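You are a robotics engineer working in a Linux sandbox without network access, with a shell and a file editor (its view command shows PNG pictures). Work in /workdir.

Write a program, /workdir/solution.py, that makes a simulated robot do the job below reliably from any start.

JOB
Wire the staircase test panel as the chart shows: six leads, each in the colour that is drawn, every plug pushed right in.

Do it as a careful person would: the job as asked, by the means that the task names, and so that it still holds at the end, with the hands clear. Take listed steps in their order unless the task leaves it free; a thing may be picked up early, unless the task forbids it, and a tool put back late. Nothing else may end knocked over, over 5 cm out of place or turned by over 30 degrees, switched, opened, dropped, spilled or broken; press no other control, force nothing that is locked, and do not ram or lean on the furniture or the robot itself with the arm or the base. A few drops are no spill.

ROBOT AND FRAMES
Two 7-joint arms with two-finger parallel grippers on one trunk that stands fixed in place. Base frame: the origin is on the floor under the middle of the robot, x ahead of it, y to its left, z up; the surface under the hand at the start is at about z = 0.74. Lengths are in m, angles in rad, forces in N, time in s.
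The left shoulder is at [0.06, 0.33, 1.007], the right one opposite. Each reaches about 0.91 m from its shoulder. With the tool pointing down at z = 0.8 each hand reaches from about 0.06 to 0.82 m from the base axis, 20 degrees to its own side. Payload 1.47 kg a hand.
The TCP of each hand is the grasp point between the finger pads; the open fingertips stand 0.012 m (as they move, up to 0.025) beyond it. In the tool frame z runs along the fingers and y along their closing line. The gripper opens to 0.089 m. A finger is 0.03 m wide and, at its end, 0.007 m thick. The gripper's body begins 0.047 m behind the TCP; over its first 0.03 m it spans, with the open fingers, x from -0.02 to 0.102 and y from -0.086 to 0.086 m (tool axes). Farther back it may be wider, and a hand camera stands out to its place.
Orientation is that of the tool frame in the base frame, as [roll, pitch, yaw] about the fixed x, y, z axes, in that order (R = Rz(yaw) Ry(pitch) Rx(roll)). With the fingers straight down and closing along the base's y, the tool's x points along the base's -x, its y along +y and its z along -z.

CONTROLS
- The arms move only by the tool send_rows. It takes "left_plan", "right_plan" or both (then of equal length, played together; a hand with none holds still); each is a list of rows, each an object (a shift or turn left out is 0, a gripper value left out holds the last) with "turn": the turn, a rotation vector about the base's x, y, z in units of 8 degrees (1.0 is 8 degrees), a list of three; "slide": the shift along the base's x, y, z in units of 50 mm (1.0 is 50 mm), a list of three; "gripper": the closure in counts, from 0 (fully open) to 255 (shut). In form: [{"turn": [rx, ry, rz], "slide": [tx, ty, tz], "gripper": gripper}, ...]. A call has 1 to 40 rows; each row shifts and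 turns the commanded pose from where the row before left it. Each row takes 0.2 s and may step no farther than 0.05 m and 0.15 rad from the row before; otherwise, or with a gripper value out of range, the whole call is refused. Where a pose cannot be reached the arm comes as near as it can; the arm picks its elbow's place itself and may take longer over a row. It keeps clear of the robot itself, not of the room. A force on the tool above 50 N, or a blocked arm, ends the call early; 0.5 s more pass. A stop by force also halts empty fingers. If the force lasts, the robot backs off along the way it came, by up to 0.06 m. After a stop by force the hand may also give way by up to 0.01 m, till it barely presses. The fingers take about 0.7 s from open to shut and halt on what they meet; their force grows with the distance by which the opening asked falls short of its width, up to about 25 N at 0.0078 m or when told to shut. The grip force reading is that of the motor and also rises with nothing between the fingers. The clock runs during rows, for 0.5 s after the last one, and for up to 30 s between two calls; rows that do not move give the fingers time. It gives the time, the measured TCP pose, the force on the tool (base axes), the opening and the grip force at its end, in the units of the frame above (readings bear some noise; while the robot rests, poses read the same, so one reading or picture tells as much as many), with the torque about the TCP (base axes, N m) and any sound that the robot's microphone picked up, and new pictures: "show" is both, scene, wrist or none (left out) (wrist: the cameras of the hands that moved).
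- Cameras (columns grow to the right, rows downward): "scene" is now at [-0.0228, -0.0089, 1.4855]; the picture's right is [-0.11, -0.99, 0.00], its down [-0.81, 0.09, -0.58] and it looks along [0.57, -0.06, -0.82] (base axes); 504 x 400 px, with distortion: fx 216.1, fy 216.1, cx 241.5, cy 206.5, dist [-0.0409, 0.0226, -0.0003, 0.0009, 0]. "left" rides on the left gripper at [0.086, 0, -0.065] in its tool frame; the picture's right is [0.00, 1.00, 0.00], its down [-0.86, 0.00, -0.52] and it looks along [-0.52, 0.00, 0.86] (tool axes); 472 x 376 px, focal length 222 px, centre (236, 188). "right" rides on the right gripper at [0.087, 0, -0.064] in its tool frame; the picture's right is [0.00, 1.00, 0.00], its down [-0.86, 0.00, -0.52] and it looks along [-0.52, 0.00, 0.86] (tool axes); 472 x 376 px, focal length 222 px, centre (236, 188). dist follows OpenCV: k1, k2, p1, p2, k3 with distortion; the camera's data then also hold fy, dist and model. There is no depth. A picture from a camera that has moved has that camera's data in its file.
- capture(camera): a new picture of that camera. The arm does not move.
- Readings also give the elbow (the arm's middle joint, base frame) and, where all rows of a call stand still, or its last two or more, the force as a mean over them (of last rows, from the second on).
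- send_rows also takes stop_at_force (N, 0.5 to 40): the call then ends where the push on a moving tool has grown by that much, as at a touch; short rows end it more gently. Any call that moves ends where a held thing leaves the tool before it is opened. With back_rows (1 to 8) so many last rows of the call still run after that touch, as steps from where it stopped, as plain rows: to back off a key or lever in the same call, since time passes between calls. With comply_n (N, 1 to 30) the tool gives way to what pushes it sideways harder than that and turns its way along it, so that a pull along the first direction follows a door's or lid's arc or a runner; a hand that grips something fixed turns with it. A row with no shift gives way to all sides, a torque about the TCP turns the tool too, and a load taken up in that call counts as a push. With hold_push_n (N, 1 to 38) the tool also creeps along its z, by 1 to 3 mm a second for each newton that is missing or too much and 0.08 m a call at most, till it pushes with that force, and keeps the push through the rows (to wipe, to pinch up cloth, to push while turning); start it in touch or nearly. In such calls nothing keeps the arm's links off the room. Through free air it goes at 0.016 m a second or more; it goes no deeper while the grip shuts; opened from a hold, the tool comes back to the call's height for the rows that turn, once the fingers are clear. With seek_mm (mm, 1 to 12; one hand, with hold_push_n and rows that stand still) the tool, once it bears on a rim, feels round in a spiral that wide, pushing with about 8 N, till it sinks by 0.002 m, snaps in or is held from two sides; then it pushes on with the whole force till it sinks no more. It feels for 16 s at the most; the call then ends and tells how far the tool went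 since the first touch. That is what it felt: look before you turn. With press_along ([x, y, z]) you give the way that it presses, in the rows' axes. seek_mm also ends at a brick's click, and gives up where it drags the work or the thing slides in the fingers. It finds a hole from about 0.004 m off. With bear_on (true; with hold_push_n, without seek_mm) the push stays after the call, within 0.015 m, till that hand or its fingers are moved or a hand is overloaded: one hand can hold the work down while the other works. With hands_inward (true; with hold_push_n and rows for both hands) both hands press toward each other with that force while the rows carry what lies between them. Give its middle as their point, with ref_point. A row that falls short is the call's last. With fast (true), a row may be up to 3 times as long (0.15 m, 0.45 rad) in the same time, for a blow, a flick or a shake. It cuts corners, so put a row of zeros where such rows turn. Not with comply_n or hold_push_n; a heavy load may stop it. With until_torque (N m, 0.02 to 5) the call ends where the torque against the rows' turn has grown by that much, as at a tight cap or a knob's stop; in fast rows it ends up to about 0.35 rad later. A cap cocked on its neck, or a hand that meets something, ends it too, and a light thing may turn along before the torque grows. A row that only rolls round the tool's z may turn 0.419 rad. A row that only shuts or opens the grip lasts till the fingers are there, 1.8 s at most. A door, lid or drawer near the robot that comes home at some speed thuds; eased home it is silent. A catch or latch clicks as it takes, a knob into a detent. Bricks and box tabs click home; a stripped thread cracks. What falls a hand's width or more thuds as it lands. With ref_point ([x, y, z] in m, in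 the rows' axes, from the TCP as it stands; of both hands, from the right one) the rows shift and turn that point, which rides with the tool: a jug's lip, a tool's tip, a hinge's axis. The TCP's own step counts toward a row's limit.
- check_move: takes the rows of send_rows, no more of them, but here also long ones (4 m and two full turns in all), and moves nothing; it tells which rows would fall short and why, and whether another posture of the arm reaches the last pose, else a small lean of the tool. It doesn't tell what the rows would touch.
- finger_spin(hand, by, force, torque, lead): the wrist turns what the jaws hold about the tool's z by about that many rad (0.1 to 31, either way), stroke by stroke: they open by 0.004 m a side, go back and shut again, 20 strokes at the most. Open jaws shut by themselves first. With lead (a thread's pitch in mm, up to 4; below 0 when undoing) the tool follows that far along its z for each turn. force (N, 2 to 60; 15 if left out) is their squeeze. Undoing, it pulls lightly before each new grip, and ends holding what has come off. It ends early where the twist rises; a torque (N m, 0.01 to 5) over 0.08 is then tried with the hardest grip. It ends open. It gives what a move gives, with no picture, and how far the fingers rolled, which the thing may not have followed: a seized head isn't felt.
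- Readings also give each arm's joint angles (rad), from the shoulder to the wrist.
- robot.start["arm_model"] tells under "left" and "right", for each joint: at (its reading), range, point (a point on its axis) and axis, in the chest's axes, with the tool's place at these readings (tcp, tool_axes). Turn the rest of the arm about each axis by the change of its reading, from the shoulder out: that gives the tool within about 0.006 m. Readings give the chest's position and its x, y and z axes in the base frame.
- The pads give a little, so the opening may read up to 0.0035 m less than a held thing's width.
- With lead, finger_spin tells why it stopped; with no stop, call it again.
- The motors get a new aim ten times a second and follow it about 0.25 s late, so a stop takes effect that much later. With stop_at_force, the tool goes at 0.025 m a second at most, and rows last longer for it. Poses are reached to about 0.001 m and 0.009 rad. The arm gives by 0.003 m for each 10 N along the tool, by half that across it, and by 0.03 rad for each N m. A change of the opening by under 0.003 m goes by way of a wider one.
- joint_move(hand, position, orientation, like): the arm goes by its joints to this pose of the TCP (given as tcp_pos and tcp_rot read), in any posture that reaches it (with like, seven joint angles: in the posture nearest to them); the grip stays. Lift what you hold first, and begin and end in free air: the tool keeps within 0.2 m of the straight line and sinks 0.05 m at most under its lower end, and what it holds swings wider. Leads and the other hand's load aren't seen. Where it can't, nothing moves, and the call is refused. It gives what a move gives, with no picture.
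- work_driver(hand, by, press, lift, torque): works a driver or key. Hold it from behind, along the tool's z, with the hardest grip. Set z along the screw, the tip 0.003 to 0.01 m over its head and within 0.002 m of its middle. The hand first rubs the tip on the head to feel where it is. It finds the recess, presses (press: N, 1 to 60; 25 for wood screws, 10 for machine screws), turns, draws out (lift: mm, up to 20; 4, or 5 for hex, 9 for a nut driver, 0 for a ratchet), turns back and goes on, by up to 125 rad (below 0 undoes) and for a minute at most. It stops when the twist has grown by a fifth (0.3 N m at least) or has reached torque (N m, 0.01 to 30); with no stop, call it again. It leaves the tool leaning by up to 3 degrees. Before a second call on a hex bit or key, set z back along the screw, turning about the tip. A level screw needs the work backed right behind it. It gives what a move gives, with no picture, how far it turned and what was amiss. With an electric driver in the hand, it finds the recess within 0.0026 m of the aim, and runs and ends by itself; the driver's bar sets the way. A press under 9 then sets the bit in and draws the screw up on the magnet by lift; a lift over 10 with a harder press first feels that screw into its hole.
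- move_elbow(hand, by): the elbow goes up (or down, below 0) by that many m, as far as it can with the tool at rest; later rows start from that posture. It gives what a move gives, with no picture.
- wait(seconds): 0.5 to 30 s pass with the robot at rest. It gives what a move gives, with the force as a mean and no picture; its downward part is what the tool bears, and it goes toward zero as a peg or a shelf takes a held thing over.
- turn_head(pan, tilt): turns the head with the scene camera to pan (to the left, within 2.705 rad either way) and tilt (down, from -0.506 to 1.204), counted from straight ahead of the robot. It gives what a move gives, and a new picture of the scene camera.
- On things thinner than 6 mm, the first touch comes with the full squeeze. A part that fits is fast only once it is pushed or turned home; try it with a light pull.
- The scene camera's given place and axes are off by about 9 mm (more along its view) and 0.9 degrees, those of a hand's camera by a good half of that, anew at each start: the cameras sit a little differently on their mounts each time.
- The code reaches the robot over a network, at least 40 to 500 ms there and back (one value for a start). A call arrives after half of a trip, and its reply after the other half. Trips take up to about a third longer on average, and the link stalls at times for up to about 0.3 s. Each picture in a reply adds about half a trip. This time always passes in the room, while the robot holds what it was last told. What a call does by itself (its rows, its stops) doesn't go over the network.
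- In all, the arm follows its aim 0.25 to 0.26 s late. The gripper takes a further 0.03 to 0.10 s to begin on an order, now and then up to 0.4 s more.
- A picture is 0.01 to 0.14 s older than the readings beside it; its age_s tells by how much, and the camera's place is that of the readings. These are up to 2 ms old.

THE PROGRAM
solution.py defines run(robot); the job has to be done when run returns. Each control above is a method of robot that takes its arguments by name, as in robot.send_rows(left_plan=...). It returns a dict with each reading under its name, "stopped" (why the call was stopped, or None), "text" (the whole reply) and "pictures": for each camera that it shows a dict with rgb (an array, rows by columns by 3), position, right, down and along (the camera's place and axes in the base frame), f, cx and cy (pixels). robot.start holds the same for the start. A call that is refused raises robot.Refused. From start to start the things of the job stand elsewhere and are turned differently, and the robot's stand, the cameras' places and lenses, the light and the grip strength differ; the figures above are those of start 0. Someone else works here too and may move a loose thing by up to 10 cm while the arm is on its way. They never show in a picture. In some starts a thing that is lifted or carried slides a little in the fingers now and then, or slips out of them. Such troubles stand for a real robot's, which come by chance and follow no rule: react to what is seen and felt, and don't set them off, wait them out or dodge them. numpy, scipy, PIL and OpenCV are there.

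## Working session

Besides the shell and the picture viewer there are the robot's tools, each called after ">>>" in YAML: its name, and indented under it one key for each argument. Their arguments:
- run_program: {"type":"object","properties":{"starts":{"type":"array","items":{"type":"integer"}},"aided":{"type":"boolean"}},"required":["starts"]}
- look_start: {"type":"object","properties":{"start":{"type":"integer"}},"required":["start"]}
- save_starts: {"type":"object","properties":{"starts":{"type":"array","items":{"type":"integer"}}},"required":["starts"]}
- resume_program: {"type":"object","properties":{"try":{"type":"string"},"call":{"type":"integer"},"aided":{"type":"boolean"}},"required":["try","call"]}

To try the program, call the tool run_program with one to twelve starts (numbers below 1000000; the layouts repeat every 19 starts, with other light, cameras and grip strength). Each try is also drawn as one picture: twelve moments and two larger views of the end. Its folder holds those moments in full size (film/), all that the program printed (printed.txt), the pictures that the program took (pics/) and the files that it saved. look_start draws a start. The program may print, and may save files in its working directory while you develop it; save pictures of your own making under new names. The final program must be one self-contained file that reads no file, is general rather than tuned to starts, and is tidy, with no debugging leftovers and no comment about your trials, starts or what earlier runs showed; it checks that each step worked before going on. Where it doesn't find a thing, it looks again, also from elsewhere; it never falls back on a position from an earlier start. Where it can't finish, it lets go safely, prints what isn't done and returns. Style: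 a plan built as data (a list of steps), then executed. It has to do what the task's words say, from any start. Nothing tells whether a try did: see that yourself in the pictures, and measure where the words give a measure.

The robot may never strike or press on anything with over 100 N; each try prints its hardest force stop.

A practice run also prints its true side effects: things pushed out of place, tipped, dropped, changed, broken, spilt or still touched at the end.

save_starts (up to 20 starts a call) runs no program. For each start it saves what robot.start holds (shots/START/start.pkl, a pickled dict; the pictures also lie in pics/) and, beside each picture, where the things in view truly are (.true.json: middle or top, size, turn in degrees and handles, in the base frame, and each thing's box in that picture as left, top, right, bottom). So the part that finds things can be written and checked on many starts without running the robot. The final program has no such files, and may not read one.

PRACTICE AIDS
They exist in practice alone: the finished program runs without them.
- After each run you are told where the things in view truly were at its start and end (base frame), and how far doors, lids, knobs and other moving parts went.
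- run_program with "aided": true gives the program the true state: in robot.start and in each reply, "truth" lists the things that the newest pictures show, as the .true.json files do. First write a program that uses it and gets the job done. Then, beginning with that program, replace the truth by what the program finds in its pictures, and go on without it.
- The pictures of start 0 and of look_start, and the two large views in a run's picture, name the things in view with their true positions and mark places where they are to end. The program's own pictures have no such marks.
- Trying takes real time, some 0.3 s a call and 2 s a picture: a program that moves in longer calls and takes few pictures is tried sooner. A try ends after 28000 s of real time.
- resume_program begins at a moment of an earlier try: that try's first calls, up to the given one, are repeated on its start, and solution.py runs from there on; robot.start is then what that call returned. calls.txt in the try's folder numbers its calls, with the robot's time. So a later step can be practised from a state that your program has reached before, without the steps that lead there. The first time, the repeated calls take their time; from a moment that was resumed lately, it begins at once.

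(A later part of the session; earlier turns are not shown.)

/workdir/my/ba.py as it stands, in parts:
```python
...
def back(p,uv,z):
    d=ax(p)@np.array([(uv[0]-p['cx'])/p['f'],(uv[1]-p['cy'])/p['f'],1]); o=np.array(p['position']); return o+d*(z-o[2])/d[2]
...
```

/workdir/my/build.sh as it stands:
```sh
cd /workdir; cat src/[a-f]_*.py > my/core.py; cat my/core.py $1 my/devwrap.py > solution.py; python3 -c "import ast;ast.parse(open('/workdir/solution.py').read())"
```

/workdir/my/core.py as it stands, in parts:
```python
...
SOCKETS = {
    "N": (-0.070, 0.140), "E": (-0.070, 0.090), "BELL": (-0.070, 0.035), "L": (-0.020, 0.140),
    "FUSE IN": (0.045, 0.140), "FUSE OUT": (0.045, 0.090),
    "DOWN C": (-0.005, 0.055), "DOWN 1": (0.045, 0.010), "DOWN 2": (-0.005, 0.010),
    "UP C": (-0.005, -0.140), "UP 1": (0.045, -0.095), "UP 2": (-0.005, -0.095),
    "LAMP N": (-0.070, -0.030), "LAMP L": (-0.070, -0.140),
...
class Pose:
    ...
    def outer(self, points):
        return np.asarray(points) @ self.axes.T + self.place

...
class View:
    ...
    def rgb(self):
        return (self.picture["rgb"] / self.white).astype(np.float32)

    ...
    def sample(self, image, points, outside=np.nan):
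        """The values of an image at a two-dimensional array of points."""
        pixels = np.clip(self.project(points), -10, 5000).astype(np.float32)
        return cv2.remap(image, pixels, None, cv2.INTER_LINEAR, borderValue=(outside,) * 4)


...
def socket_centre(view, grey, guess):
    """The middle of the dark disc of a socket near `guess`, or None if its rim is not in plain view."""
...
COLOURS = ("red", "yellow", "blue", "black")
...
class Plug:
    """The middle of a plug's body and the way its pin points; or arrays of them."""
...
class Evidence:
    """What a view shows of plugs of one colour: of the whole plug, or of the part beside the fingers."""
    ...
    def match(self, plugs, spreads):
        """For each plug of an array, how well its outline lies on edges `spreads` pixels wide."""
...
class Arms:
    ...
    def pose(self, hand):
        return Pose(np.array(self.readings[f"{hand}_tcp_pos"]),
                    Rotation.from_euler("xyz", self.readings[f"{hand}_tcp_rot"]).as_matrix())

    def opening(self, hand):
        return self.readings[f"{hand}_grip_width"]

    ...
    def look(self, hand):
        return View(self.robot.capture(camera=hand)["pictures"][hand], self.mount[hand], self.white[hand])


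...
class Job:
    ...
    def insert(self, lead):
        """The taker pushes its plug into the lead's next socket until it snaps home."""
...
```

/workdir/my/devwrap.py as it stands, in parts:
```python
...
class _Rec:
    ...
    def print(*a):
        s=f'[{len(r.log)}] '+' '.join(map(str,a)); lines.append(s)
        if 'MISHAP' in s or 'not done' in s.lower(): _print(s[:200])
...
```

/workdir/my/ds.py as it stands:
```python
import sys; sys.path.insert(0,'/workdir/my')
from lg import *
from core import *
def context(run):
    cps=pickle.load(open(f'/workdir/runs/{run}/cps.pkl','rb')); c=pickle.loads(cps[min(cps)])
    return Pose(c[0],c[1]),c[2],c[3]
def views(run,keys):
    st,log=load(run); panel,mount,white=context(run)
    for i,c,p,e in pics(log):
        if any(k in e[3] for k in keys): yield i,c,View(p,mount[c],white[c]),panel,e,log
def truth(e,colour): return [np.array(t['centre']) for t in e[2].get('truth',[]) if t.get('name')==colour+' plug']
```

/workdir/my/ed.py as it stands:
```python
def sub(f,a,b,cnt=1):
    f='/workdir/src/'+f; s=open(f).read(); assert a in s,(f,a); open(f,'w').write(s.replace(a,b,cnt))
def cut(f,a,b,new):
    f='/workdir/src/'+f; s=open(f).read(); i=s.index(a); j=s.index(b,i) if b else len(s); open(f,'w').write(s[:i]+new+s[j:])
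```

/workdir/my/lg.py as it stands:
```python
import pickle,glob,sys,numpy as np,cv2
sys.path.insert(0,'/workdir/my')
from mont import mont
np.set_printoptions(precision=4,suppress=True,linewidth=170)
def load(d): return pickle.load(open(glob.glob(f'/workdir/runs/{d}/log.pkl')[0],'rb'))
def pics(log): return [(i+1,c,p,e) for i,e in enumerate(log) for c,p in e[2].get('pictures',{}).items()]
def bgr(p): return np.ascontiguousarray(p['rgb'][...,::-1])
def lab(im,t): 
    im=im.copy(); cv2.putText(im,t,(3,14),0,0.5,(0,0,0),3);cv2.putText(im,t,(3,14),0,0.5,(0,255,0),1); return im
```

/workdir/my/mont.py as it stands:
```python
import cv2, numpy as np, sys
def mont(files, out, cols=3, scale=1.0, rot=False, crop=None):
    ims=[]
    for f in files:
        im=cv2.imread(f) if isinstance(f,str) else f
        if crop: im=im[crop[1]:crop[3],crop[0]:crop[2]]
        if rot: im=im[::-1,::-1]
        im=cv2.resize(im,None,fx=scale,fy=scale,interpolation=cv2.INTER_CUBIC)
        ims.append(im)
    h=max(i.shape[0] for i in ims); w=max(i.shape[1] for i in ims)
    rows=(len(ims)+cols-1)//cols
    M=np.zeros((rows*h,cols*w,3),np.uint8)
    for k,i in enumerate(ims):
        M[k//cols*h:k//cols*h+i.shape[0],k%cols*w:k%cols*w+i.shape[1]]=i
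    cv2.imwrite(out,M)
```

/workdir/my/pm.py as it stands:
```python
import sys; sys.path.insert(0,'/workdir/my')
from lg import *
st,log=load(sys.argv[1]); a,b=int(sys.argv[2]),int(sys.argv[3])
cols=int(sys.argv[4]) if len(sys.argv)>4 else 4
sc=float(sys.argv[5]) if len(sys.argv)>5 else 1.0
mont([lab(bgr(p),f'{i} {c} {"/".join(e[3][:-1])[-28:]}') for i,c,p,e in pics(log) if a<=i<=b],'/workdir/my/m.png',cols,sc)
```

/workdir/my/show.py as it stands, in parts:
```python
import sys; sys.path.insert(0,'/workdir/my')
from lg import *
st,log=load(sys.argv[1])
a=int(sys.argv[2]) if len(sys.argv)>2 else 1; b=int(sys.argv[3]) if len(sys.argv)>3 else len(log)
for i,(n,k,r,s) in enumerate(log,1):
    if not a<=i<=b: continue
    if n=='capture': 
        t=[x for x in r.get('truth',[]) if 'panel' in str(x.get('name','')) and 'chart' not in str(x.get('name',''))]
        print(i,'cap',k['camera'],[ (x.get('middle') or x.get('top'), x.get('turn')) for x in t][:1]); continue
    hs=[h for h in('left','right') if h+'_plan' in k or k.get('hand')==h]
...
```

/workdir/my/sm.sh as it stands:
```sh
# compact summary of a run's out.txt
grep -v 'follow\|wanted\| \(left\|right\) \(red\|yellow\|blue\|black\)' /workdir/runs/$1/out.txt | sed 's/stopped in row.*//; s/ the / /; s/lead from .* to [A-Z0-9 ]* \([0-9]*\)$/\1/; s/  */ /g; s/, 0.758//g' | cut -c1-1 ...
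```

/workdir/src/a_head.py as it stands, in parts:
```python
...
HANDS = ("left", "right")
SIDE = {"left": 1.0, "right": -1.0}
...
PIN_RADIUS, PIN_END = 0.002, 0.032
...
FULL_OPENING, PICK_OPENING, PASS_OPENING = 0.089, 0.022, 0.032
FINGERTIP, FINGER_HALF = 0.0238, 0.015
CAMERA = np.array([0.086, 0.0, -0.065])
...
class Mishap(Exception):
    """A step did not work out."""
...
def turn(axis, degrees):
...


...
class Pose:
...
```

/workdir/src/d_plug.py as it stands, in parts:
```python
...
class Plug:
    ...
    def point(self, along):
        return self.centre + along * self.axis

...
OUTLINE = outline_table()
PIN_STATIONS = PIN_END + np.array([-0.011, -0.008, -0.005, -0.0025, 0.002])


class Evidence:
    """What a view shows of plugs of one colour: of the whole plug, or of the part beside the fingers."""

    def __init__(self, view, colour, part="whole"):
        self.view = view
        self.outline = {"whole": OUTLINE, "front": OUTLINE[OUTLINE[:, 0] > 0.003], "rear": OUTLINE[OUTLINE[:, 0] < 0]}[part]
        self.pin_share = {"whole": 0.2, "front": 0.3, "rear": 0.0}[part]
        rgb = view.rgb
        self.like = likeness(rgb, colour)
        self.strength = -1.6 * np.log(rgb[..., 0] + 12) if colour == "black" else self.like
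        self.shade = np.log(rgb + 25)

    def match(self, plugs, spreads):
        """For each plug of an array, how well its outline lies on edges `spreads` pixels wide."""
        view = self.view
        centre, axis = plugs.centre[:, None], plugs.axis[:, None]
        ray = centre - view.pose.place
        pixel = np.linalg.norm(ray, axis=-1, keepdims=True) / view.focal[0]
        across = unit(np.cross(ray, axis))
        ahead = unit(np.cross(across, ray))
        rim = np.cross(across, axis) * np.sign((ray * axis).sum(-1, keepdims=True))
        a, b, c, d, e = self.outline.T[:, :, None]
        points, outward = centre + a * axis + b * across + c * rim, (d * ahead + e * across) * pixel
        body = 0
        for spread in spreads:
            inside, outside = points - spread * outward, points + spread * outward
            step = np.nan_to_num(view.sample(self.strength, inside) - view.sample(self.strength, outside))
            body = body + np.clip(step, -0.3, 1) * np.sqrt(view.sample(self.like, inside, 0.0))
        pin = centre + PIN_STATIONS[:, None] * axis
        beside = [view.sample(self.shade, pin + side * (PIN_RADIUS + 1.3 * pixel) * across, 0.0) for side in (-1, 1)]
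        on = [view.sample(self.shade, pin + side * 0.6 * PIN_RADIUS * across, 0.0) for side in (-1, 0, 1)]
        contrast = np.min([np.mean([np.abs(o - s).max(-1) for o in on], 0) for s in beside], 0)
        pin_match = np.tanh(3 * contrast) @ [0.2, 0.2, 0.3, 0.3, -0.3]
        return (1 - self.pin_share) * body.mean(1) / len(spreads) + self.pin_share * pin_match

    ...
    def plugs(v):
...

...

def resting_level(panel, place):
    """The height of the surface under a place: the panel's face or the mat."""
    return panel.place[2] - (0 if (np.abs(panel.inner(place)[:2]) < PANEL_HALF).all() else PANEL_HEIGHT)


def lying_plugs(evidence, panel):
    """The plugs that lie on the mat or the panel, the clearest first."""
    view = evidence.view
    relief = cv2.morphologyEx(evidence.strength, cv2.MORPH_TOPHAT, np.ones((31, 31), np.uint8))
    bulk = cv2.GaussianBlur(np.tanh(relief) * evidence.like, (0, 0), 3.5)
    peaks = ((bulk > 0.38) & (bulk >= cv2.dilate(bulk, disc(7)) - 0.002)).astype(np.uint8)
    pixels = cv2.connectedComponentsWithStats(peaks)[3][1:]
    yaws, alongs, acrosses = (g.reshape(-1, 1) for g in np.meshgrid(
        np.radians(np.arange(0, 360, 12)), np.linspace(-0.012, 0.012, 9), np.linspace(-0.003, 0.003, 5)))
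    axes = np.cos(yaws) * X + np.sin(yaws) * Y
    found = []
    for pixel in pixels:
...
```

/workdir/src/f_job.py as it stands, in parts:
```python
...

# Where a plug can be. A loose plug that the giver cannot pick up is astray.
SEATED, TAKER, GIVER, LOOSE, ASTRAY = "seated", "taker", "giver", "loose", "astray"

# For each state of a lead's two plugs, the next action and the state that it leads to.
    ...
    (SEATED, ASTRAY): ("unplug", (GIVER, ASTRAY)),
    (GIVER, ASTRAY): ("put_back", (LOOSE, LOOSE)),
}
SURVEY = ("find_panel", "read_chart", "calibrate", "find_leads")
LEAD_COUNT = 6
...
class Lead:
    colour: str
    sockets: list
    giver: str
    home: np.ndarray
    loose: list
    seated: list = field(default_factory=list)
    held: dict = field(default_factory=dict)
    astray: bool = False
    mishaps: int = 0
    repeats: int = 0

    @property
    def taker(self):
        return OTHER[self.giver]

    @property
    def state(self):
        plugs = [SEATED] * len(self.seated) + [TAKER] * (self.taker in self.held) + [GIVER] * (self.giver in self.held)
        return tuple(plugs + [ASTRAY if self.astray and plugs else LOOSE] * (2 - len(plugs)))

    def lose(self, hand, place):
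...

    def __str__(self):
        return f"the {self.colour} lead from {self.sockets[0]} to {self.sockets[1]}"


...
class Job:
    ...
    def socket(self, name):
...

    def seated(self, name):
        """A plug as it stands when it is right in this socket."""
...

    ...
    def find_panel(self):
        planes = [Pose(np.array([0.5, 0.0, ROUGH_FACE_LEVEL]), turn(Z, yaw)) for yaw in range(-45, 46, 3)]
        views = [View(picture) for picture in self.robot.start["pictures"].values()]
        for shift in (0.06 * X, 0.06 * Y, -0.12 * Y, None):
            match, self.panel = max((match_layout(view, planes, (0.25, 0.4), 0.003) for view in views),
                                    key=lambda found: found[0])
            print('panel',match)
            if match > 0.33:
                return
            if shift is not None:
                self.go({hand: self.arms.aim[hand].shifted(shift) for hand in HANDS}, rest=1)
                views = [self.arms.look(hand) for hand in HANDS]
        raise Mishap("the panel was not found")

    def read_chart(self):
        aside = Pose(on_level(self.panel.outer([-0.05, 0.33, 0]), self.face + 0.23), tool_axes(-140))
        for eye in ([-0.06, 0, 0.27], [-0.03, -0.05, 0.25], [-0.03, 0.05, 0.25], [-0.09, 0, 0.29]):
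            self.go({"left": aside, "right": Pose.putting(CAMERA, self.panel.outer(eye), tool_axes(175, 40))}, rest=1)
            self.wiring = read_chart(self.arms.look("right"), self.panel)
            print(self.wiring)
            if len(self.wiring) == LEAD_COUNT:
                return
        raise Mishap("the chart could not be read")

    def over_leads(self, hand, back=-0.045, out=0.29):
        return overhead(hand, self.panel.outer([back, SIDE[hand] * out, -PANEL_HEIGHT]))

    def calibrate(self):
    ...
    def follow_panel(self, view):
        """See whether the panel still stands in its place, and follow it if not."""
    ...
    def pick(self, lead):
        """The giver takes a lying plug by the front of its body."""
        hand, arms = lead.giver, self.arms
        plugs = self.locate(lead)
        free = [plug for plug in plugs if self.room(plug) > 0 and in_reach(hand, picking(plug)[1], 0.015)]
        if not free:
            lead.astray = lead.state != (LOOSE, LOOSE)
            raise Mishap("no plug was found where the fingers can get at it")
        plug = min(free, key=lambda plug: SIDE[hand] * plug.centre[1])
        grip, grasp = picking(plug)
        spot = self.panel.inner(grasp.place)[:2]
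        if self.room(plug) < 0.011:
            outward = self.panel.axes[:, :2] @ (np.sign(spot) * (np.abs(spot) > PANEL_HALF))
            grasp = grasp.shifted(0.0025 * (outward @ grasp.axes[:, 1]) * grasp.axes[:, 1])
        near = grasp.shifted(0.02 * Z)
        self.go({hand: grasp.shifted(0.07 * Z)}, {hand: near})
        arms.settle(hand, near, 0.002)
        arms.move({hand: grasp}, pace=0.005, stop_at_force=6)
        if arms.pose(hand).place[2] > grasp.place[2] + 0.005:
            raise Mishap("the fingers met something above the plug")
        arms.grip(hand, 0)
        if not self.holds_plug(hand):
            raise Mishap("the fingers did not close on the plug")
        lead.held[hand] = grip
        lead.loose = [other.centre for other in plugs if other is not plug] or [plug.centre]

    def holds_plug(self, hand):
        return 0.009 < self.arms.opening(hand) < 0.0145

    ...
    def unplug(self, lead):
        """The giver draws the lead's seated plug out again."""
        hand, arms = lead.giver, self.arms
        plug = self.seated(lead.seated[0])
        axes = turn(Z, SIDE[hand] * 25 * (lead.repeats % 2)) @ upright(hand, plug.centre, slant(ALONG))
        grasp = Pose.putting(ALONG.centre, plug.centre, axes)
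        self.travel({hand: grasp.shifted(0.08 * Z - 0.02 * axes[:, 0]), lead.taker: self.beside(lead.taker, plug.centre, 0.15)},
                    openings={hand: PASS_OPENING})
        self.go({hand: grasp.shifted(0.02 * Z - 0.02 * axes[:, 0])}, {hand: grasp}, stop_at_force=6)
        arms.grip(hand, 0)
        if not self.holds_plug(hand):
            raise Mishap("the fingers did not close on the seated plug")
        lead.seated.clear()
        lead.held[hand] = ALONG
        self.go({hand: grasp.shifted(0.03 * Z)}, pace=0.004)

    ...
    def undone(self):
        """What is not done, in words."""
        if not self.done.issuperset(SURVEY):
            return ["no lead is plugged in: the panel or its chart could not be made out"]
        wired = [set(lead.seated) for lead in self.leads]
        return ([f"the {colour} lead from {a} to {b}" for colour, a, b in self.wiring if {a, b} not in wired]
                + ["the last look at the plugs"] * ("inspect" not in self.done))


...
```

View /workdir/my/m.png

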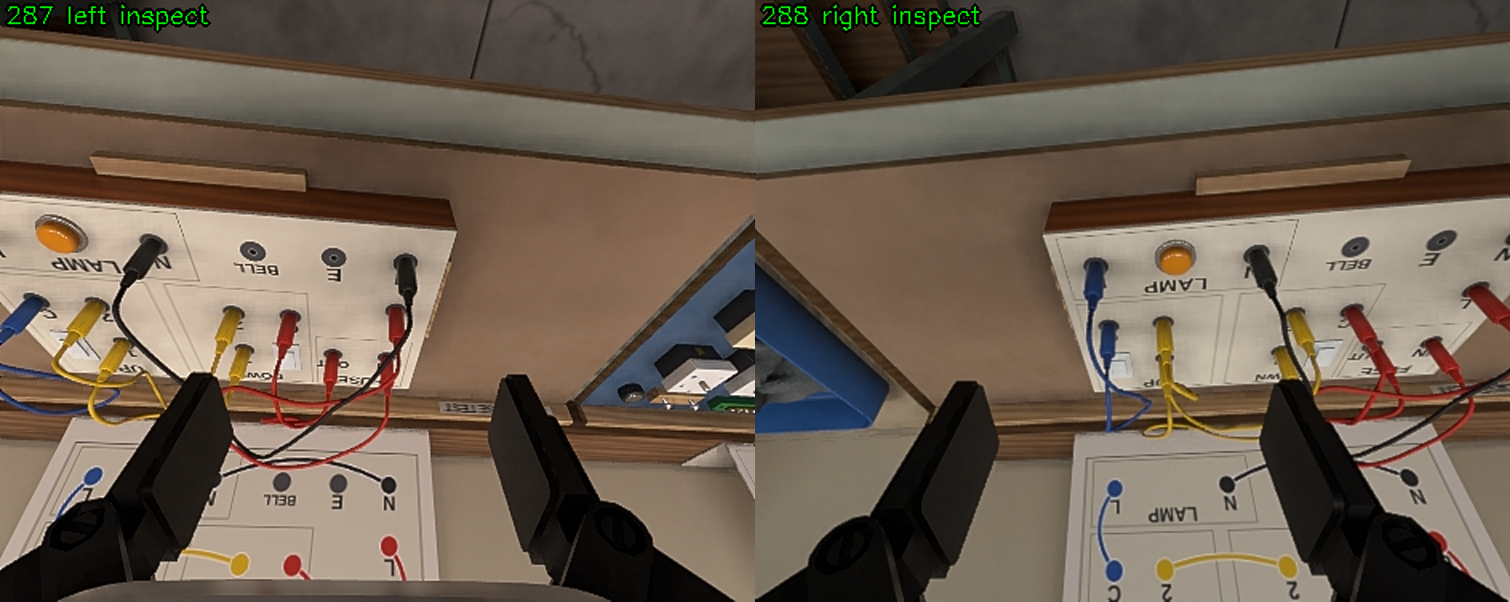

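```bash
cd /workdir && rm -rf my/src_bak1 && cp -r src my/src_bak2 && cat > my/t12.py <<'E'
from ds import *
for run in sys.argv[1:]:
  V=[(v,panel) for i,c,v,panel,e,log in views(run,('inspect',))][-2:]; panel=V[0][1]
  W=[('red','L','FUSE IN'),('red','FUSE OUT','DOWN C'),('yellow','DOWN 1','UP 1'),('yellow','DOWN 2','UP 2'),('blue','UP C','LAMP L'),('black','N','LAMP N'),('black','E','BELL'),('red','E','BELL'),('yellow','BELL','LAMP N')]
  for blur in (0,1.2):
    for col,*names in W:
      ev=[]
      for v,_ in V:
        w=copy.copy(v)
        if blur: w.picture=dict(v.picture,rgb=cv2.GaussianBlur(v.picture['rgb'],(0,0),blur))
        ev.append(Evidence(w,col))
      for n in names:
        s=panel.outer([*SOCKETS[n],0.016]); hs=np.arange(-0.006,0.02,0.0005)
        o=[]
        for e in ev:
            e.pin_share=0
            m=e.match(Plug(s+hs[:,None]*Z,np.tile(-Z,(len(hs),1))),(0.8,2.0))
            o.append(f'{hs[m.argmax()]*1e3:5.1f} {m.max():.2f} {m[12]:.2f}')
        print(f'{col[:3]} {n:8}',' / '.join(o),end='  ||  ')
      print()
E
python3 my/t12.py 012_start7
```

```text
red L          0.5 0.53 0.53 /  -0.5 0.62 0.61  ||  red FUSE IN    0.0 0.51 0.51 /  -1.0 0.81 0.81  ||  
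red FUSE OUT  -0.5 0.68 0.68 /   0.0 0.60 0.60  ||  red DOWN C     0.0 0.64 0.64 /   0.0 0.67 0.67  ||  
yel DOWN 1    -0.5 0.60 0.60 /  -0.5 0.56 0.56  ||  yel UP 1      -1.0 0.74 0.71 /   0.0 0.44 0.44  ||  
yel DOWN 2     0.5 0.68 0.68 /   0.5 0.66 0.65  ||  yel UP 2       0.0 0.76 0.76 /   2.0 0.61 0.57  ||  
blu UP C      -1.0 0.66 0.65 /   0.0 0.64 0.64  ||  blu LAMP L    -6.0 0.00 0.00 /   1.5 0.54 0.52  ||  
bla N         -5.0 0.78 0.62 /  -6.0 0.02 0.00  ||  bla LAMP N    -4.0 0.84 0.76 /  -3.0 0.90 0.75  ||  
bla E         -5.0 0.41 0.13 /  -3.5 0.33 0.16  ||  bla BELL      -5.0 0.36 0.06 /  -3.0 0.37 0.15  ||  
red E         -6.0 0.00 0.00 /  17.5 0.01 0.00  ||  red BELL      -6.0 0.00 0.00 /  -6.0 0.00 0.00  ||  
yel BELL      17.0 0.02 0.00 /  -6.0 0.00 0.00  ||  yel LAMP N    -3.0 0.00 0.00 /   5.5 0.00 0.00  ||  
red L          1.0 0.36 0.35 /  -0.5 0.50 0.50  ||  red FUSE IN    1.5 0.36 0.35 /   0.5 0.67 0.66  ||  
red FUSE OUT   0.5 0.48 0.47 /   0.5 0.47 0.47  ||  red DOWN C     0.5 0.40 0.40 /   1.0 0.56 0.54  ||  
yel DOWN 1     0.0 0.49 0.49 /   0.5 0.51 0.50  ||  yel UP 1      -0.5 0.62 0.62 /  -1.0 0.38 0.38  ||  
yel DOWN 2     0.5 0.55 0.55 /   0.5 0.53 0.53  ||  yel UP 2       0.0 0.63 0.63 /   2.0 0.52 0.48  ||  
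blu UP C       0.5 0.58 0.57 /   1.0 0.46 0.46  ||  blu LAMP L    -6.0 0.00 0.00 /   1.5 0.41 0.39  ||  
bla N         -3.5 0.89 0.76 /  -6.0 0.02 0.00  ||  bla LAMP N    -3.5 0.94 0.84 /  -3.0 0.90 0.82  ||  
bla E         -4.5 0.38 0.22 /  -3.0 0.31 0.21  ||  bla BELL      -3.5 0.30 0.15 /  -3.0 0.32 0.20  ||  
red E         -6.0 0.00 0.00 /  19.0 0.01 0.00  ||  red BELL      -6.0 0.00 0.00 /  -6.0 0.00 0.00  ||  
yel BELL      18.5 0.01 0.00 /  -6.0 0.00 0.00  ||  yel LAMP N    -6.0 0.00 0.00 /  -6.0 0.00 0.00  ||  
```

```bash
cd /workdir/my && python3 - <<'E'
from ed import *
f='f_job.py'
sub(f,'''        views = [self.arms.look(hand) for hand in HANDS]

    def stand_clear''','''        views = [self.arms.look(hand) for hand in HANDS]
        self.follow_panel(views[0])
        wired = [lead for lead in self.leads if lead.state == (SEATED, SEATED)]
        for lead in wired:
            evidence = [Evidence(view, lead.colour, "body") for view in views]
            for name in lead.sockets:
                plug = standing_plug(evidence, self.seated(name))
                print('inspect', name, plug and (round((plug.centre[2]-self.seated(name).centre[2])*1e3,1), round(plug.match,2)))
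                if plug is None and any(socket_centre(view, view.rgb.mean(-1), self.socket(name)) is not None for view in views):
                    lead.unseat(name, self.socket(name))
                elif plug is None or plug.centre[2] > self.seated(name).centre[2] + 0.0035:
                    lead.doubtful[name] = plug or self.seated(name)
        if any(lead.state != (SEATED, SEATED) for lead in wired):
            raise Mishap("not every plug is seen to be right in")

    def stand_clear''')
sub(f,'''# Where a plug can be. A loose plug that the giver cannot pick up is astray.
SEATED, TAKER, GIVER, LOOSE, ASTRAY = "seated", "taker", "giver", "loose", "astray"
''','''# Where a plug can be. A loose plug that the giver cannot pick up is astray; a seated plug that
# does not look right in is proud.
SEATED, PROUD, TAKER, GIVER, LOOSE, ASTRAY = "seated", "proud", "taker", "giver", "loose", "astray"
''')
sub(f,'''    (GIVER, ASTRAY): ("put_back", (LOOSE, LOOSE)),
''','''    (GIVER, ASTRAY): ("put_back", (LOOSE, LOOSE)),
    (SEATED, PROUD): ("unplug", (SEATED, TAKER)),
''')
sub(f,'''    astray: bool = False
''','''    doubtful: dict = field(default_factory=dict)
    astray: bool = False
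''')
sub(f,'''    def state(self):
''','''    def state(self):
        if len(self.seated) == 2:
            return SEATED, PROUD if self.doubtful else SEATED
''')
sub(f,'''    def __str__(self):''','''    def unseat(self, name, place):
        """Note that the plug of a socket is out of it, near a place."""
        self.loose = self.loose[:self.state.count(LOOSE)] + [place]
        self.seated.remove(name)
        self.doubtful.pop(name, None)

    def __str__(self):''')
cut(f,'        """The giver draws the lead','        axes = turn(Z, SIDE','''        """Draw a plug out again: by the taker to seat it anew, or by the giver to put the lead back."""
        hand, name = (lead.taker, min(lead.doubtful)) if PROUD in lead.state else (lead.giver, lead.seated[0])
        arms, plug = self.arms, lead.doubtful.get(name, self.seated(name))
''')
sub(f,'''        if not self.holds_plug(hand):
            raise Mishap("the fingers did not close on the seated plug")
        lead.seated.clear()
''','''        if arms.opening(hand) < PLUG_OPENINGS[1]:
            lead.unseat(name, plug.centre)
        if not self.holds_plug(hand):
            raise Mishap("the fingers did not close on the seated plug")
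''')
sub(f,'return 0.009 < self.arms.opening(hand) < 0.0145','return PLUG_OPENINGS[0] < self.arms.opening(hand) < PLUG_OPENINGS[1]')
sub(f,'wired = [set(lead.seated) for lead in self.leads]','wired = [set(lead.seated) for lead in self.leads if not lead.doubtful]')
sub('a_head.py','FINGERTIP, FINGER_HALF','PLUG_OPENINGS = (0.009, 0.0145)\nFINGERTIP, FINGER_HALF')
cut('d_plug.py','PIN_STATIONS =','        rgb = view.rgb','''PIN_STATIONS = PIN_END + np.array([-0.011, -0.008, -0.005, -0.0025, 0.002])

# The parts of a plug that may be in view: their outline, and the pin's share in the match.
PARTS = {
    "whole": (OUTLINE, 0.2),
    "body": (OUTLINE, 0.0),
    "front": (OUTLINE[OUTLINE[:, 0] > 0.003], 0.3),
    "rear": (OUTLINE[OUTLINE[:, 0] < 0], 0.0),
}


class Evidence:
    """What a view shows of one part of plugs of one colour."""

    def __init__(self, view, colour, part="whole"):
        self.view = view
        self.outline, self.pin_share = PARTS[part]
''')
sub('d_plug.py','def resting_level','''def standing_plug(evidence, seated):
    """The plug in a socket at the height where it is seen best, or None if none is seen."""
    centres = seated.centre + np.arange(0, 0.017, 0.0005)[:, None] * Z
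    trials = Plug(centres, np.broadcast_to(seated.axis, centres.shape))
    match = np.max([item.match(trials, (0.8, 2.0)) for item in evidence], 0)
    return Plug(centres[match.argmax()], seated.axis, match.max()) if match.max() > 0.28 else None


def resting_level''')
E
cat > devwrap.py <<'E'


# ---- dev harness
import pickle as _pk, time as _tm, traceback as _tb
_FAULTS=globals().get('_FAULTS',[])   # (colour, state, action, sub-call, hand)
_now=[None]
class _Rec:
    def __init__(s,r): s._r=r; s.log=[]; s.start=r.start; s.Refused=r.Refused
    def __getattr__(s,n):
        f=getattr(s._r,n)
        def g(**k):
            st=[x.name for x in _tb.extract_stack()[:-1]]
            st=[x for x in (st[st.index('run')+1:] if 'run' in st else st) if x not in('run','execute','go','travel')]
            if _FAULTS and n=='send_rows' and _now[0]:
                col,state,path,hand=_FAULTS[0]
                if any(l.colour==col and l.state==state for l in _now[0].leads) and '/'.join(st).startswith(path):
                    _FAULTS.pop(0); print('INJECT',col,state,path,hand)
                    k={a:(b[:max(1,int(len(b)*0.7))] if a.endswith('_plan') else b) for a,b in k.items()}
                    s.log.append((n,k,f(**k),st))
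                    for plan in ([{'gripper':160},{},{},{}],[{'gripper':255}]):
                        k={hand+'_plan':plan}; rep=f(**k); s.log.append((n,k,rep,st))
                    return dict(rep,stopped='injected slip')
            rep=f(**k); s.log.append((n,k,rep,st)); return rep
        return g
_run=run
_print=print
_cps={}
class _Stop(Exception): pass
def _checkpoint(j):
    _now[0]=j
    if not j.leads: return
    L=[dict(vars(l),doubtful={},held={h:(p.centre,p.axis) for h,p in l.held.items()}) for l in j.leads]
    _cps[len(j.robot.log)]=_pk.dumps((j.panel.place,j.panel.axes,j.arms.mount,j.arms.white,j.wiring,L))
    if '_HOOK' in globals(): _HOOK(j)
if '_CP' in globals():
    _init=Job.__init__
    def _resumed(j,robot):
        _init(j,robot); p,a,j.arms.mount,j.arms.white,j.wiring,L=_pk.loads(_CP); j.panel=Pose(p,a); j.done=set(SURVEY)
        j.leads=[Lead(**dict(l,held={h:Plug(*v) for h,v in l['held'].items()})) for l in L]
    Job.__init__=_resumed
def run(robot):
    global print
    r=_Rec(robot); t=_tm.time()
    lines=[]
    def print(*a):
        s=f'[{len(r.log)}] '+' '.join(map(str,a)); lines.append(s)
        if 'MISHAP' in s or 'not done' in s.lower(): _print(s[:160])
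    try: _run(r)
    except _Stop: pass
    finally:
        open('out.txt','w').write('\n'.join(lines)+'\n')
        _pk.dump((robot.start,r.log),open('log.pkl','wb')); _pk.dump(_cps,open('cps.pkl','wb')); _print('real',round(_tm.time()-t),'cpu',round(_tm.process_time()),'began',_tm.strftime('%H:%M:%S',_tm.gmtime(t)))
E
cat > res.py <<'E'
# res.py RUN CALL 'python text' : build a resuming dev solution
import sys,pickle,os
cp=pickle.load(open(f'/workdir/runs/{sys.argv[1]}/cps.pkl','rb'))[int(sys.argv[2])]
open('/workdir/my/extra.py','w').write(f'\n_CP={cp!r}\n{sys.argv[3]}\n')
os.system('sh /workdir/my/build.sh /workdir/my/extra.py')
E
python3 res.py 012_start7 198 "_FAULTS=[('black',(GIVER,LOOSE),'hand_over/move','right'),('black',(SEATED,GIVER),'hand_over/move','right')]
def _HOOK(j):
    if j.leads[4].state==(SEATED,SEATED) or j.leads[4].mishaps>5: raise _Stop"; sed -n '196,200p' ../runs/012_start7/calls.txt | cut -c1-150
```

```text
196 442.5 s send_rows
197 443.9 s send_rows
198 451.2 s send_rows
199 453.8 s send_rows
200 454.2 s capture
```

>>> resume_program:
  try: "012_start7"
  call: 198
  aided: true

```text
start 7: the program ran to its end; ended at 757 s after 115 calls; force stops 1, the hardest at 50 N; side effects: none; picture: runs/013_start7/film.png
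truly, at the start (base frame, m): red test lead middle [0.638, 0.3, 0.754]; red plug middle [0.493, 0.314, 0.758], turned -90.0 degrees; red plug middle [0.548, 0.28, 0.758], turned -90.0 degrees; red test lead middle [0.639, -0.34, 0.754]; red plug middle [0.494, -0.326, 0.758], turned -90.0 degrees; red plug middle [0.549, -0.36, 0.758], turned -90.0 degrees; yellow test lead middle [0.638, 0.168, 0.754]; yellow plug middle [0.493, 0.182, 0.758], turned -90.0 degrees; yellow plug middle [0.548, 0.148, 0.758], turned -90.0 degrees; yellow test lead middle [0.638, -0.404, 0.754]; yellow plug middle [0.494, -0.39, 0.758], turned -90.0 degrees; yellow plug middle [0.549, -0.424, 0.758], turned -90.0 degrees; blue test lead middle [0.638, 0.234, 0.754]; blue plug middle [0.493, 0.248, 0.758], turned -90.0 degrees; blue plug middle [0.548, 0.214, 0.758], turned -90.0 degrees; black test lead middle [0.639, -0.274, 0.754]
truly, at the end (base frame, m): red test lead middle [0.652, -0.002, 0.834]; red plug middle [0.562, 0.0, 0.804], turned -147.0 degrees; red test lead middle [0.618, 0.037, 0.871]; red plug middle [0.547, 0.085, 0.804], turned -2.0 degrees; yellow test lead middle [0.678, -0.123, 0.832]; yellow plug middle [0.612, -0.15, 0.804], turned -91.0 degrees; yellow test lead middle [0.625, -0.107, 0.832]; yellow plug middle [0.562, -0.045, 0.804], turned -90.0 degrees; yellow plug middle [0.562, -0.15, 0.804], turned 74.0 degrees; blue test lead middle [0.638, 0.234, 0.754]; blue plug middle [0.493, 0.248, 0.758], turned -90.0 degrees; blue plug middle [0.548, 0.214, 0.758], turned -90.0 degrees; black test lead middle [0.595, -0.291, 0.756]; black plug middle [0.479, -0.345, 0.759], turned -27.0 degrees; black plug middle [0.531, -0.271, 0.759], turned -50.0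 degrees; staircase test panel middle [0.567, -0.055, 0.777], turned -90.0 degrees
[11] MISHAP hand_over injected slip
[49] MISHAP hand_over injected slip
[66] MISHAP pick no plug was found where the fingers can get at it
[88] MISHAP pick the fingers did not close on the plug
[99] MISHAP pick the fingers did not close on the plug
[110] MISHAP pick the fingers did not close on the plug
real 460 cpu 19 began 15:59:16
```

```bash
cd /workdir && sh my/sm.sh 013_start7; echo; python3 my/show.py 013_start7 66 100 | grep -v cap| cut -c1-150; python3 my/pm.py 013_start7 12 110 5 0.6
```

```text
[0] pick black 451 | locate [([0.552, -0.294], -1, 0.81), ([0.497, -0.26], -1, 0.79)]
[6] hand_over black 462 | measure right [-3.5 0. 1.4] -3.2 0.5 | INJECT black ('giver', 'loose') hand_over/move right | MISHAP hand_over injected slip
[16] pick black 482 | locate [([0.55, -0.296], 23, 0.68), ([0.55, -0.349], -113, 0.62)]
[21] hand_over black 492 | measure right [-2.4 0. 1.4] 0.9 0.56
[28] pick black 506 | locate [([0.556, -0.366], 56, 0.78)]
[34] insert black 519 | measure left [-1.1 0. -2.9] 0.1 0.44 | push [ 1.5 -0.5 -15.8] [-0.2, 0.5, 0.2] snap
[44] hand_over black 546 | measure right [1.1 0. 1.8] -2.5 0.88 | INJECT black ('seated', 'giver') hand_over/move right | MISHAP hand_over injected slip
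[54] pick black 564 | locate [([0.496, 0.09, 0.797], 99, 0.78)] | locate [([0.505, 0.083, 0.797], 15, 0.52)] | locate [] | locate [([0.492, 0.09, 0.797], 129, 0.77)] | locate [] | locate [] | MISHAP pick no plug was found where fingers can get at it
[71] unplug black 601
[75] put_back black 617
[82] pick black 667 | locate [([0.549, -0.291], 79, 0.75), ([0.483, -0.351], 67, 0.74)] | MISHAP pick fingers did not close on the plug
[93] pick black 694 | locate [([0.533, -0.268], 41, 0.77), ([0.481, -0.342], 64, 0.77)] | MISHAP pick fingers did not close on the plug
[104] pick black 726 | locate [([0.533, -0.268], 41, 0.82), ([0.481, -0.342], 63, 0.79)] | MISHAP pick fingers did not close on the plug
[115] pick black 757
67 recover l[0.49,-0.035,0.91] F[0,0,0] w31.7 r[0.434,-0.178,0.921] F[1,0,0] w21.9  
68 recover/grip l[0.49,-0.036,0.91] F[1,-1,0] w31.7  
69 recover/move l[0.491,-0.016,0.946] F[0,0,-1] w31.7  
70 recover/grip r[0.434,-0.179,0.921] F[1,0,0] w32.1  
71 recover/move r[0.432,-0.18,0.96] F[0,0,0] w32.1  
72 unplug/move l[0.515,0.232,0.961] F[0,1,0] w31.7 r[0.48,0.085,0.913] F[-1,0,1] w32.1  
73 unplug/move r[0.499,0.084,0.831] F[0,0,0] w32.1  
74 unplug/grip r[0.499,0.084,0.832] F[-1,0,0] w12.6  
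75 unplug/move r[0.5,0.086,0.862] F[-1,1,0] w12.4  
76 put_back/move l[0.484,0.234,1.0] F[0,0,-1] w31.7  
77 put_back/move r[0.504,-0.291,1.332] F[0,-2,0] w12.4  
78 put_back/move r[0.646,-0.3,0.976] F[-1,0,0] w11.9  
79 put_back/set_down/move l[0.567,-0.178,0.964] F[-1,0,0] w31.7 r[0.547,-0.325,0.862] F[0,0,0] w11.7  
80 put_back/set_down/move r[0.547,-0.325,0.815] F[1,0,0] w11.7 stopped in row 2 (right hand): the force 
81 put_back/set_down/grip r[0.546,-0.325,0.815] F[0,1,0] w31.6  
82 set_down/withdraw/move r[0.5,-0.323,0.973] F[0,0,0] w31.6  
83 pick/locate/move l[0.556,-0.16,0.913] F[-1,-1,0] w31.7 r[0.5,-0.309,0.883] F[0,-1,0] w21.9  
85 pick/move r[0.546,-0.313,0.799] F[-1,-1,0] w21.9  
86 pick/settle/move r[0.547,-0.31,0.797] F[0,0,0] w21.9  
87 pick/move r[0.546,-0.311,0.78] F[0,0,2] w21.9 stopped in row 4 (right hand): the force 
88 pick/grip r[0.547,-0.31,0.781] F[0,0,0] w1.5 stopped in row 1 (right hand): the force 
89 recover l[0.556,-0.16,0.913] F[1,1,0] w31.7 r[0.547,-0.31,0.78] F[0,0,0] w0.4  
90 recover/grip l[0.556,-0.16,0.913] F[0,0,0] w31.7  
91 recover/move l[0.556,-0.141,0.947] F[-1,0,0] w31.7  
92 recover/grip r[0.547,-0.31,0.78] F[1,-1,0] w0.5  
93 recover/move r[0.546,-0.31,0.819] F[0,1,0] w0.5  
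94 pick/locate/move l[0.557,-0.161,0.913] F[1,-1,0] w31.7 r[0.5,-0.307,0.882] F[1,0,0] w0.5  
96 pick/move r[0.517,-0.281,0.798] F[-1,0,0] w0.5  
97 pick/settle/move r[0.52,-0.281,0.796] F[1,0,0] w0.5  
98 pick/move r[0.52,-0.281,0.775] F[-1,0,0] w0.5  
99 pick/grip r[0.52,-0.281,0.775] F[0,-1,0] w0.5  
100 recover l[0.557,-0.161,0.913] F[0,-1,0] w31.7 r[0.52,-0.281,0.775] F[0,-1,0] w0.0  
```

View /workdir/my/m.png

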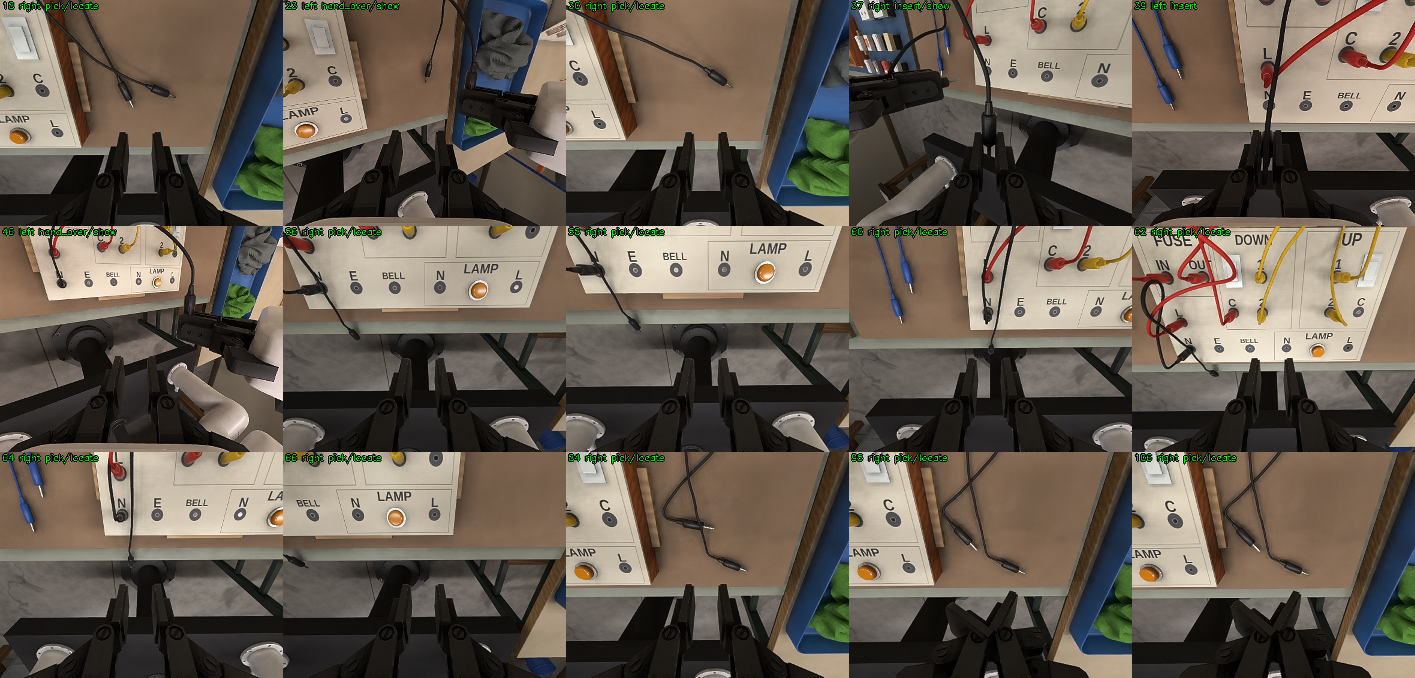

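```bash
cd /workdir && python3 - <<'E'
import sys; sys.path.insert(0,'my')
from lg import *
st,log=load('013_start7')
for i in (86,87,88,89,92):
    n,k,r,s=log[i-1]; print(i,r['time_s'],r['stopped'],r['right_tcp_pos'],r['right_tcp_rot'],r['right_force'],r['right_wrist_torque'],r['right_grip_width'],r['right_gripper_force'],r.get('heard'))
for i in (84,95): print([t for t in log[i-1][2]['truth'] if 'black' in t['name']])
ims=[cv2.resize(bgr(log[i-1][2]['pictures']['right'])[40:376,80:400],None,fx=2,fy=2,interpolation=cv2.INTER_CUBIC) for i in (84,95)]
mont(ims,'my/m.png',2,1)
st,log=load('012_start7')
for i,(n,k,r,s) in enumerate(log):
    if s[:2]==['pick','grip']:
        h='left' if 'left_plan' in k else 'right'; p=log[i-1][2]
        print(i+1,round(p[h+'_tcp_pos'][2],4),p[h+'_force'][2],bool(p['stopped']),'->',round(r[h+'_tcp_pos'][2],4),r[h+'_force'],r[h+'_grip_width'],r[h+'_gripper_force'])
E
```

```text
86 675.9 None [0.5468, -0.3105, 0.7969] [3.14, -0.002, 1.382] [0.2, 0.4, -0.5] [0.01, -0.02, 0.01] 0.0219 0.0 None
87 677.9 stopped in row 4 (right hand): the force on the tool changed by as much as was asked; the commanded pose now lies on the row's line, as far along as the tool got [0.5464, -0.3107, 0.7803] [3.14, -0.003, 1.382] [-0.2, 0.2, 2.1] [0.0, 0.0, -0.01] 0.0219 0.1 None
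88 679.9 stopped in row 1 (right hand): the force on the tool passed its limit at 50 N (the readings are from after the stop); the commanded pose is now the measured one [0.5469, -0.3105, 0.7806] [3.141, 0.005, 1.382] [-0.1, -0.1, 0.4] [-0.04, 0.01, -0.01] 0.0015 1.3 thud
89 681.7 None [0.5467, -0.3105, 0.7804] [3.14, 0.004, 1.384] [0.4, 0.2, -0.1] [-0.01, 0.05, -0.01] 0.0004 1.3 None
92 691.4 None [0.5467, -0.3104, 0.7804] [3.14, 0.004, 1.384] [0.7, -0.8, 0.5] [-0.03, -0.03, 0.0] 0.0005 0.1 None
[{'name': 'black test lead', 'centre': [0.593, -0.295, 0.761], 'corners': [[0.559, -0.252, 0.758], [0.493, -0.33, 0.758], [0.664, -0.322, 0.755], [0.667, -0.294, 0.754]], 'top_z': 0.777}]
[{'name': 'black test lead', 'centre': [0.595, -0.291, 0.756], 'corners': [[0.491, -0.322, 0.758], [0.667, -0.32, 0.754], [0.671, -0.293, 0.755], [0.551, -0.253, 0.758]], 'top_z': 0.762}]
26 0.7793 5.4 False -> 0.7792 [0.4, -2.8, 4.2] 0.012 26.7
39 0.7774 0.9 False -> 0.7773 [-1.1, -1.6, 3.0] 0.0122 26.8
70 0.7772 1.9 False -> 0.7772 [-0.8, 1.6, 2.8] 0.0121 26.4
82 0.7777 0.0 False -> 0.7778 [0.2, 1.2, 0.3] 0.012 27.3
112 0.7771 1.8 False -> 0.7771 [-0.9, -0.1, 2.8] 0.0121 26.8
126 0.7772 2.0 False -> 0.7775 [-1.7, -1.3, 4.0] 0.0129 27.0
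157 0.7772 4.6 False -> 0.7771 [-0.6, -0.4, 3.9] 0.0121 26.7
171 0.7772 -0.5 True -> 0.7772 [0.2, -0.2, -0.6] 0.0128 27.2
204 0.7773 1.0 True -> 0.7775 [-1.0, 0.5, -0.1] 0.0121 26.8
217 0.7772 0.2 True -> 0.7771 [0.2, 0.3, 0.0] 0.0127 26.8
248 0.7772 3.8 False -> 0.7772 [-0.4, 0.3, 1.2] 0.0121 27.2
260 0.7772 0.5 True -> 0.7772 [0.3, 0.3, -0.6] 0.0119 25.9
```

View /workdir/my/m.png

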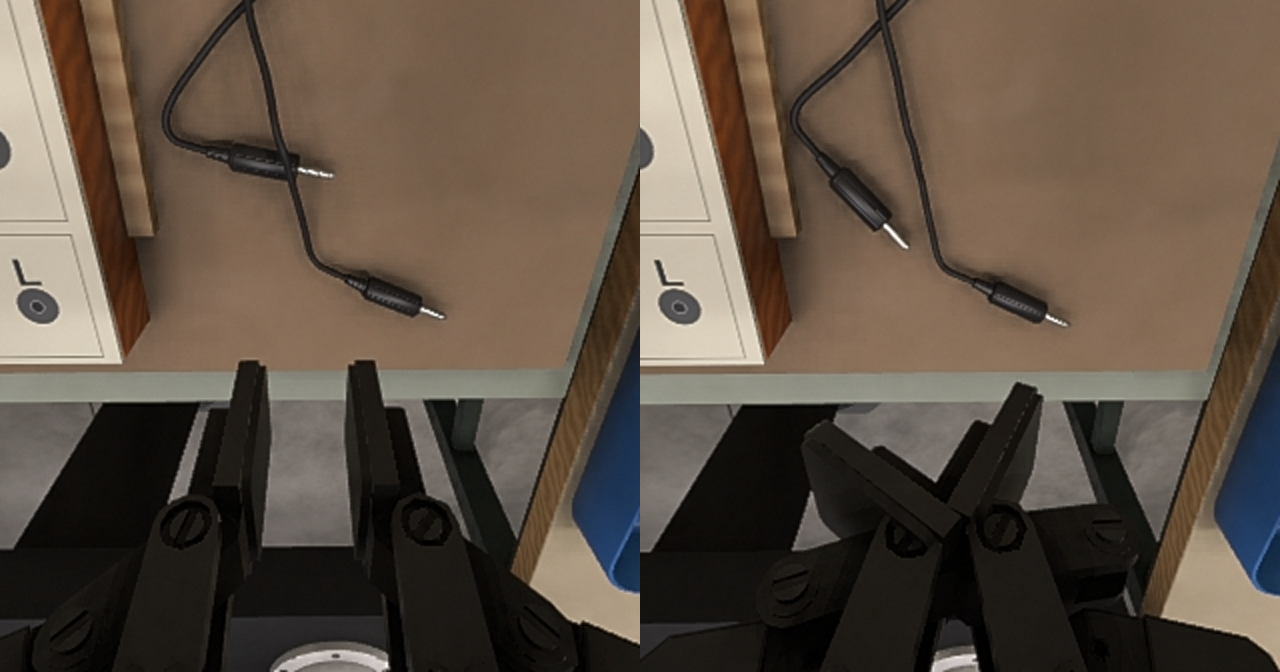

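```bash
cd /workdir/my && python3 - <<'E'
from ed import *
sub('d_plug.py','def resting_level','''def cable_map(view, colour):
    """From 0 to 1, how much each pixel looks like a cable of this colour."""
    evidence = Evidence(view, colour)
    return evidence.relief(11) * evidence.like


def under_fingers(view, image, plugs, acrosses):
    """An image's values along the fingers that pick each of some lying plugs, so far to its side."""
    along, across = (grid.reshape(-1, 1) for grid in np.meshgrid(np.arange(0.002, 0.038, 0.002), acrosses))
    centre, axis = np.reshape(plugs.centre, (-1, 1, 3)), np.reshape(plugs.axis, (-1, 1, 3))
    return view.sample(image, centre + along * axis + across * np.cross(Z, axis), 0.0)


def clutter(view, cables, plugs):
    """For each of some lying plugs, how plainly a cable lies where the fingers come down."""
    acrosses = np.arange(0.010, 0.019, 0.002)
    return np.percentile(under_fingers(view, cables, plugs, np.r_[acrosses, -acrosses]), 98, axis=1)


def resting_level''')
sub('d_plug.py','''    def match(self, plugs''','''    def relief(self, width):
        """From 0 to 1, how much things narrower than so many pixels stand out."""
        return np.tanh(cv2.morphologyEx(self.strength, cv2.MORPH_TOPHAT, np.ones((width, width), np.uint8)))

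    def match(self, plugs''')
cut('d_plug.py','    relief = cv2.morph','    peaks =','''    bulk = cv2.GaussianBlur(evidence.relief(31) * evidence.like, (0, 0), 3.5)
''')
E
sh build.sh; cat > t13.py <<'E'
from ds import *
rng=np.random.default_rng(0); rows=[]; on={c:[] for c in COLOURS}
for run in sys.argv[1:]:
  for i,c,v,panel,e,log in views(run,('locate',)):
    P=[(col,p) for col in COLOURS for p in lying_plugs(Evidence(v,col),panel) if p.centre[2]<0.78 and np.linalg.norm((p.centre-v.pose.place+0.045*X)[:2])<0.055]
    if not P: continue
    res=[]
    for aug in range(4):
      im=v.picture['rgb'].astype(np.float32)
      if aug==1: im=cv2.GaussianBlur(im,(0,0),0.8)
      if aug==2: im=im*0.65+rng.normal(size=im.shape)*4
      if aug==3: im=im*1.35+rng.normal(size=im.shape)*4
      w=copy.copy(v); w.picture=dict(v.picture,rgb=np.clip(im,0,255).astype(np.uint8))
      M=[cable_map(w,col) for col in COLOURS]
      res.append([[clutter(w,m,p)[0] for m in M] for _,p in P])
      for col,p in P:
        d=np.cross(Z,p.axis); on[col].append(round(float(clutter(w,np.max(M,0),Plug(p.point(-0.045)-0.02*d+0.014*p.axis*0,d))[0]),2))
    res=np.array(res)
    for k,(col,p) in enumerate(P): rows.append((res[:,k].max().round(2),run[:3],i,col,p.centre[:2].round(3).tolist(),res[0,k].round(2),res[:,k].max(0).round(2)))
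for r in sorted(rows,key=lambda r:-r[0])[:14]: print(*r)
print(len(rows),{c:sorted(v)[:5] for c,v in on.items()})
E
export OMP_NUM_THREADS=1 OPENBLAS_NUM_THREADS=1; timeout 550 python3 t13.py 008_start0 009_start2 010_start3 012_start7 013_start7
```

```text
0.79 013 84 black [0.549, -0.291] [0.   0.   0.   0.76] [0.02 0.02 0.   0.79]
0.77 013 95 black [0.533, -0.268] [0.   0.   0.   0.68] [0.   0.02 0.   0.77]
0.77 013 106 black [0.533, -0.268] [0.   0.   0.   0.71] [0.   0.02 0.   0.77]
0.72 009 21 yellow [0.497, 0.182] [0.   0.   0.   0.72] [0.01 0.05 0.   0.72]
0.71 008 93 yellow [0.397, -0.44] [0.   0.   0.   0.69] [0.02 0.02 0.   0.71]
0.35 012 23 yellow [0.551, 0.148] [0.   0.   0.   0.11] [0.01 0.08 0.   0.35]
0.34 012 79 yellow [0.548, -0.423] [0.   0.   0.   0.24] [0.   0.01 0.   0.34]
0.33 012 122 red [0.489, 0.311] [0.   0.   0.   0.14] [0.   0.04 0.   0.33]
0.33 012 167 red [0.548, -0.36] [0.   0.   0.   0.17] [0.01 0.01 0.   0.33]
0.32 012 200 black [0.557, -0.259] [0.   0.   0.   0.18] [0.01 0.03 0.   0.32]
0.29 012 23 yellow [0.497, 0.182] [0.   0.   0.   0.11] [0.01 0.03 0.   0.29]
0.29 012 67 yellow [0.497, -0.39] [0.   0.   0.   0.14] [0.   0.01 0.   0.29]
0.27 012 35 yellow [0.485, 0.179] [0.   0.   0.   0.17] [0.01 0.07 0.   0.27]
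0.27 012 154 red [0.552, -0.36] [0.   0.   0.   0.13] [0.01 0.02 0.   0.27]
51 {'red': [0.64, 0.67, 0.67, 0.68, 0.68], 'yellow': [0.64, 0.64, 0.65, 0.66, 0.67], 'blue': [0.75, 0.76, 0.76, 0.76, 0.76], 'black': [0.04, 0.07, 0.08, 0.2, 0.55]}
```

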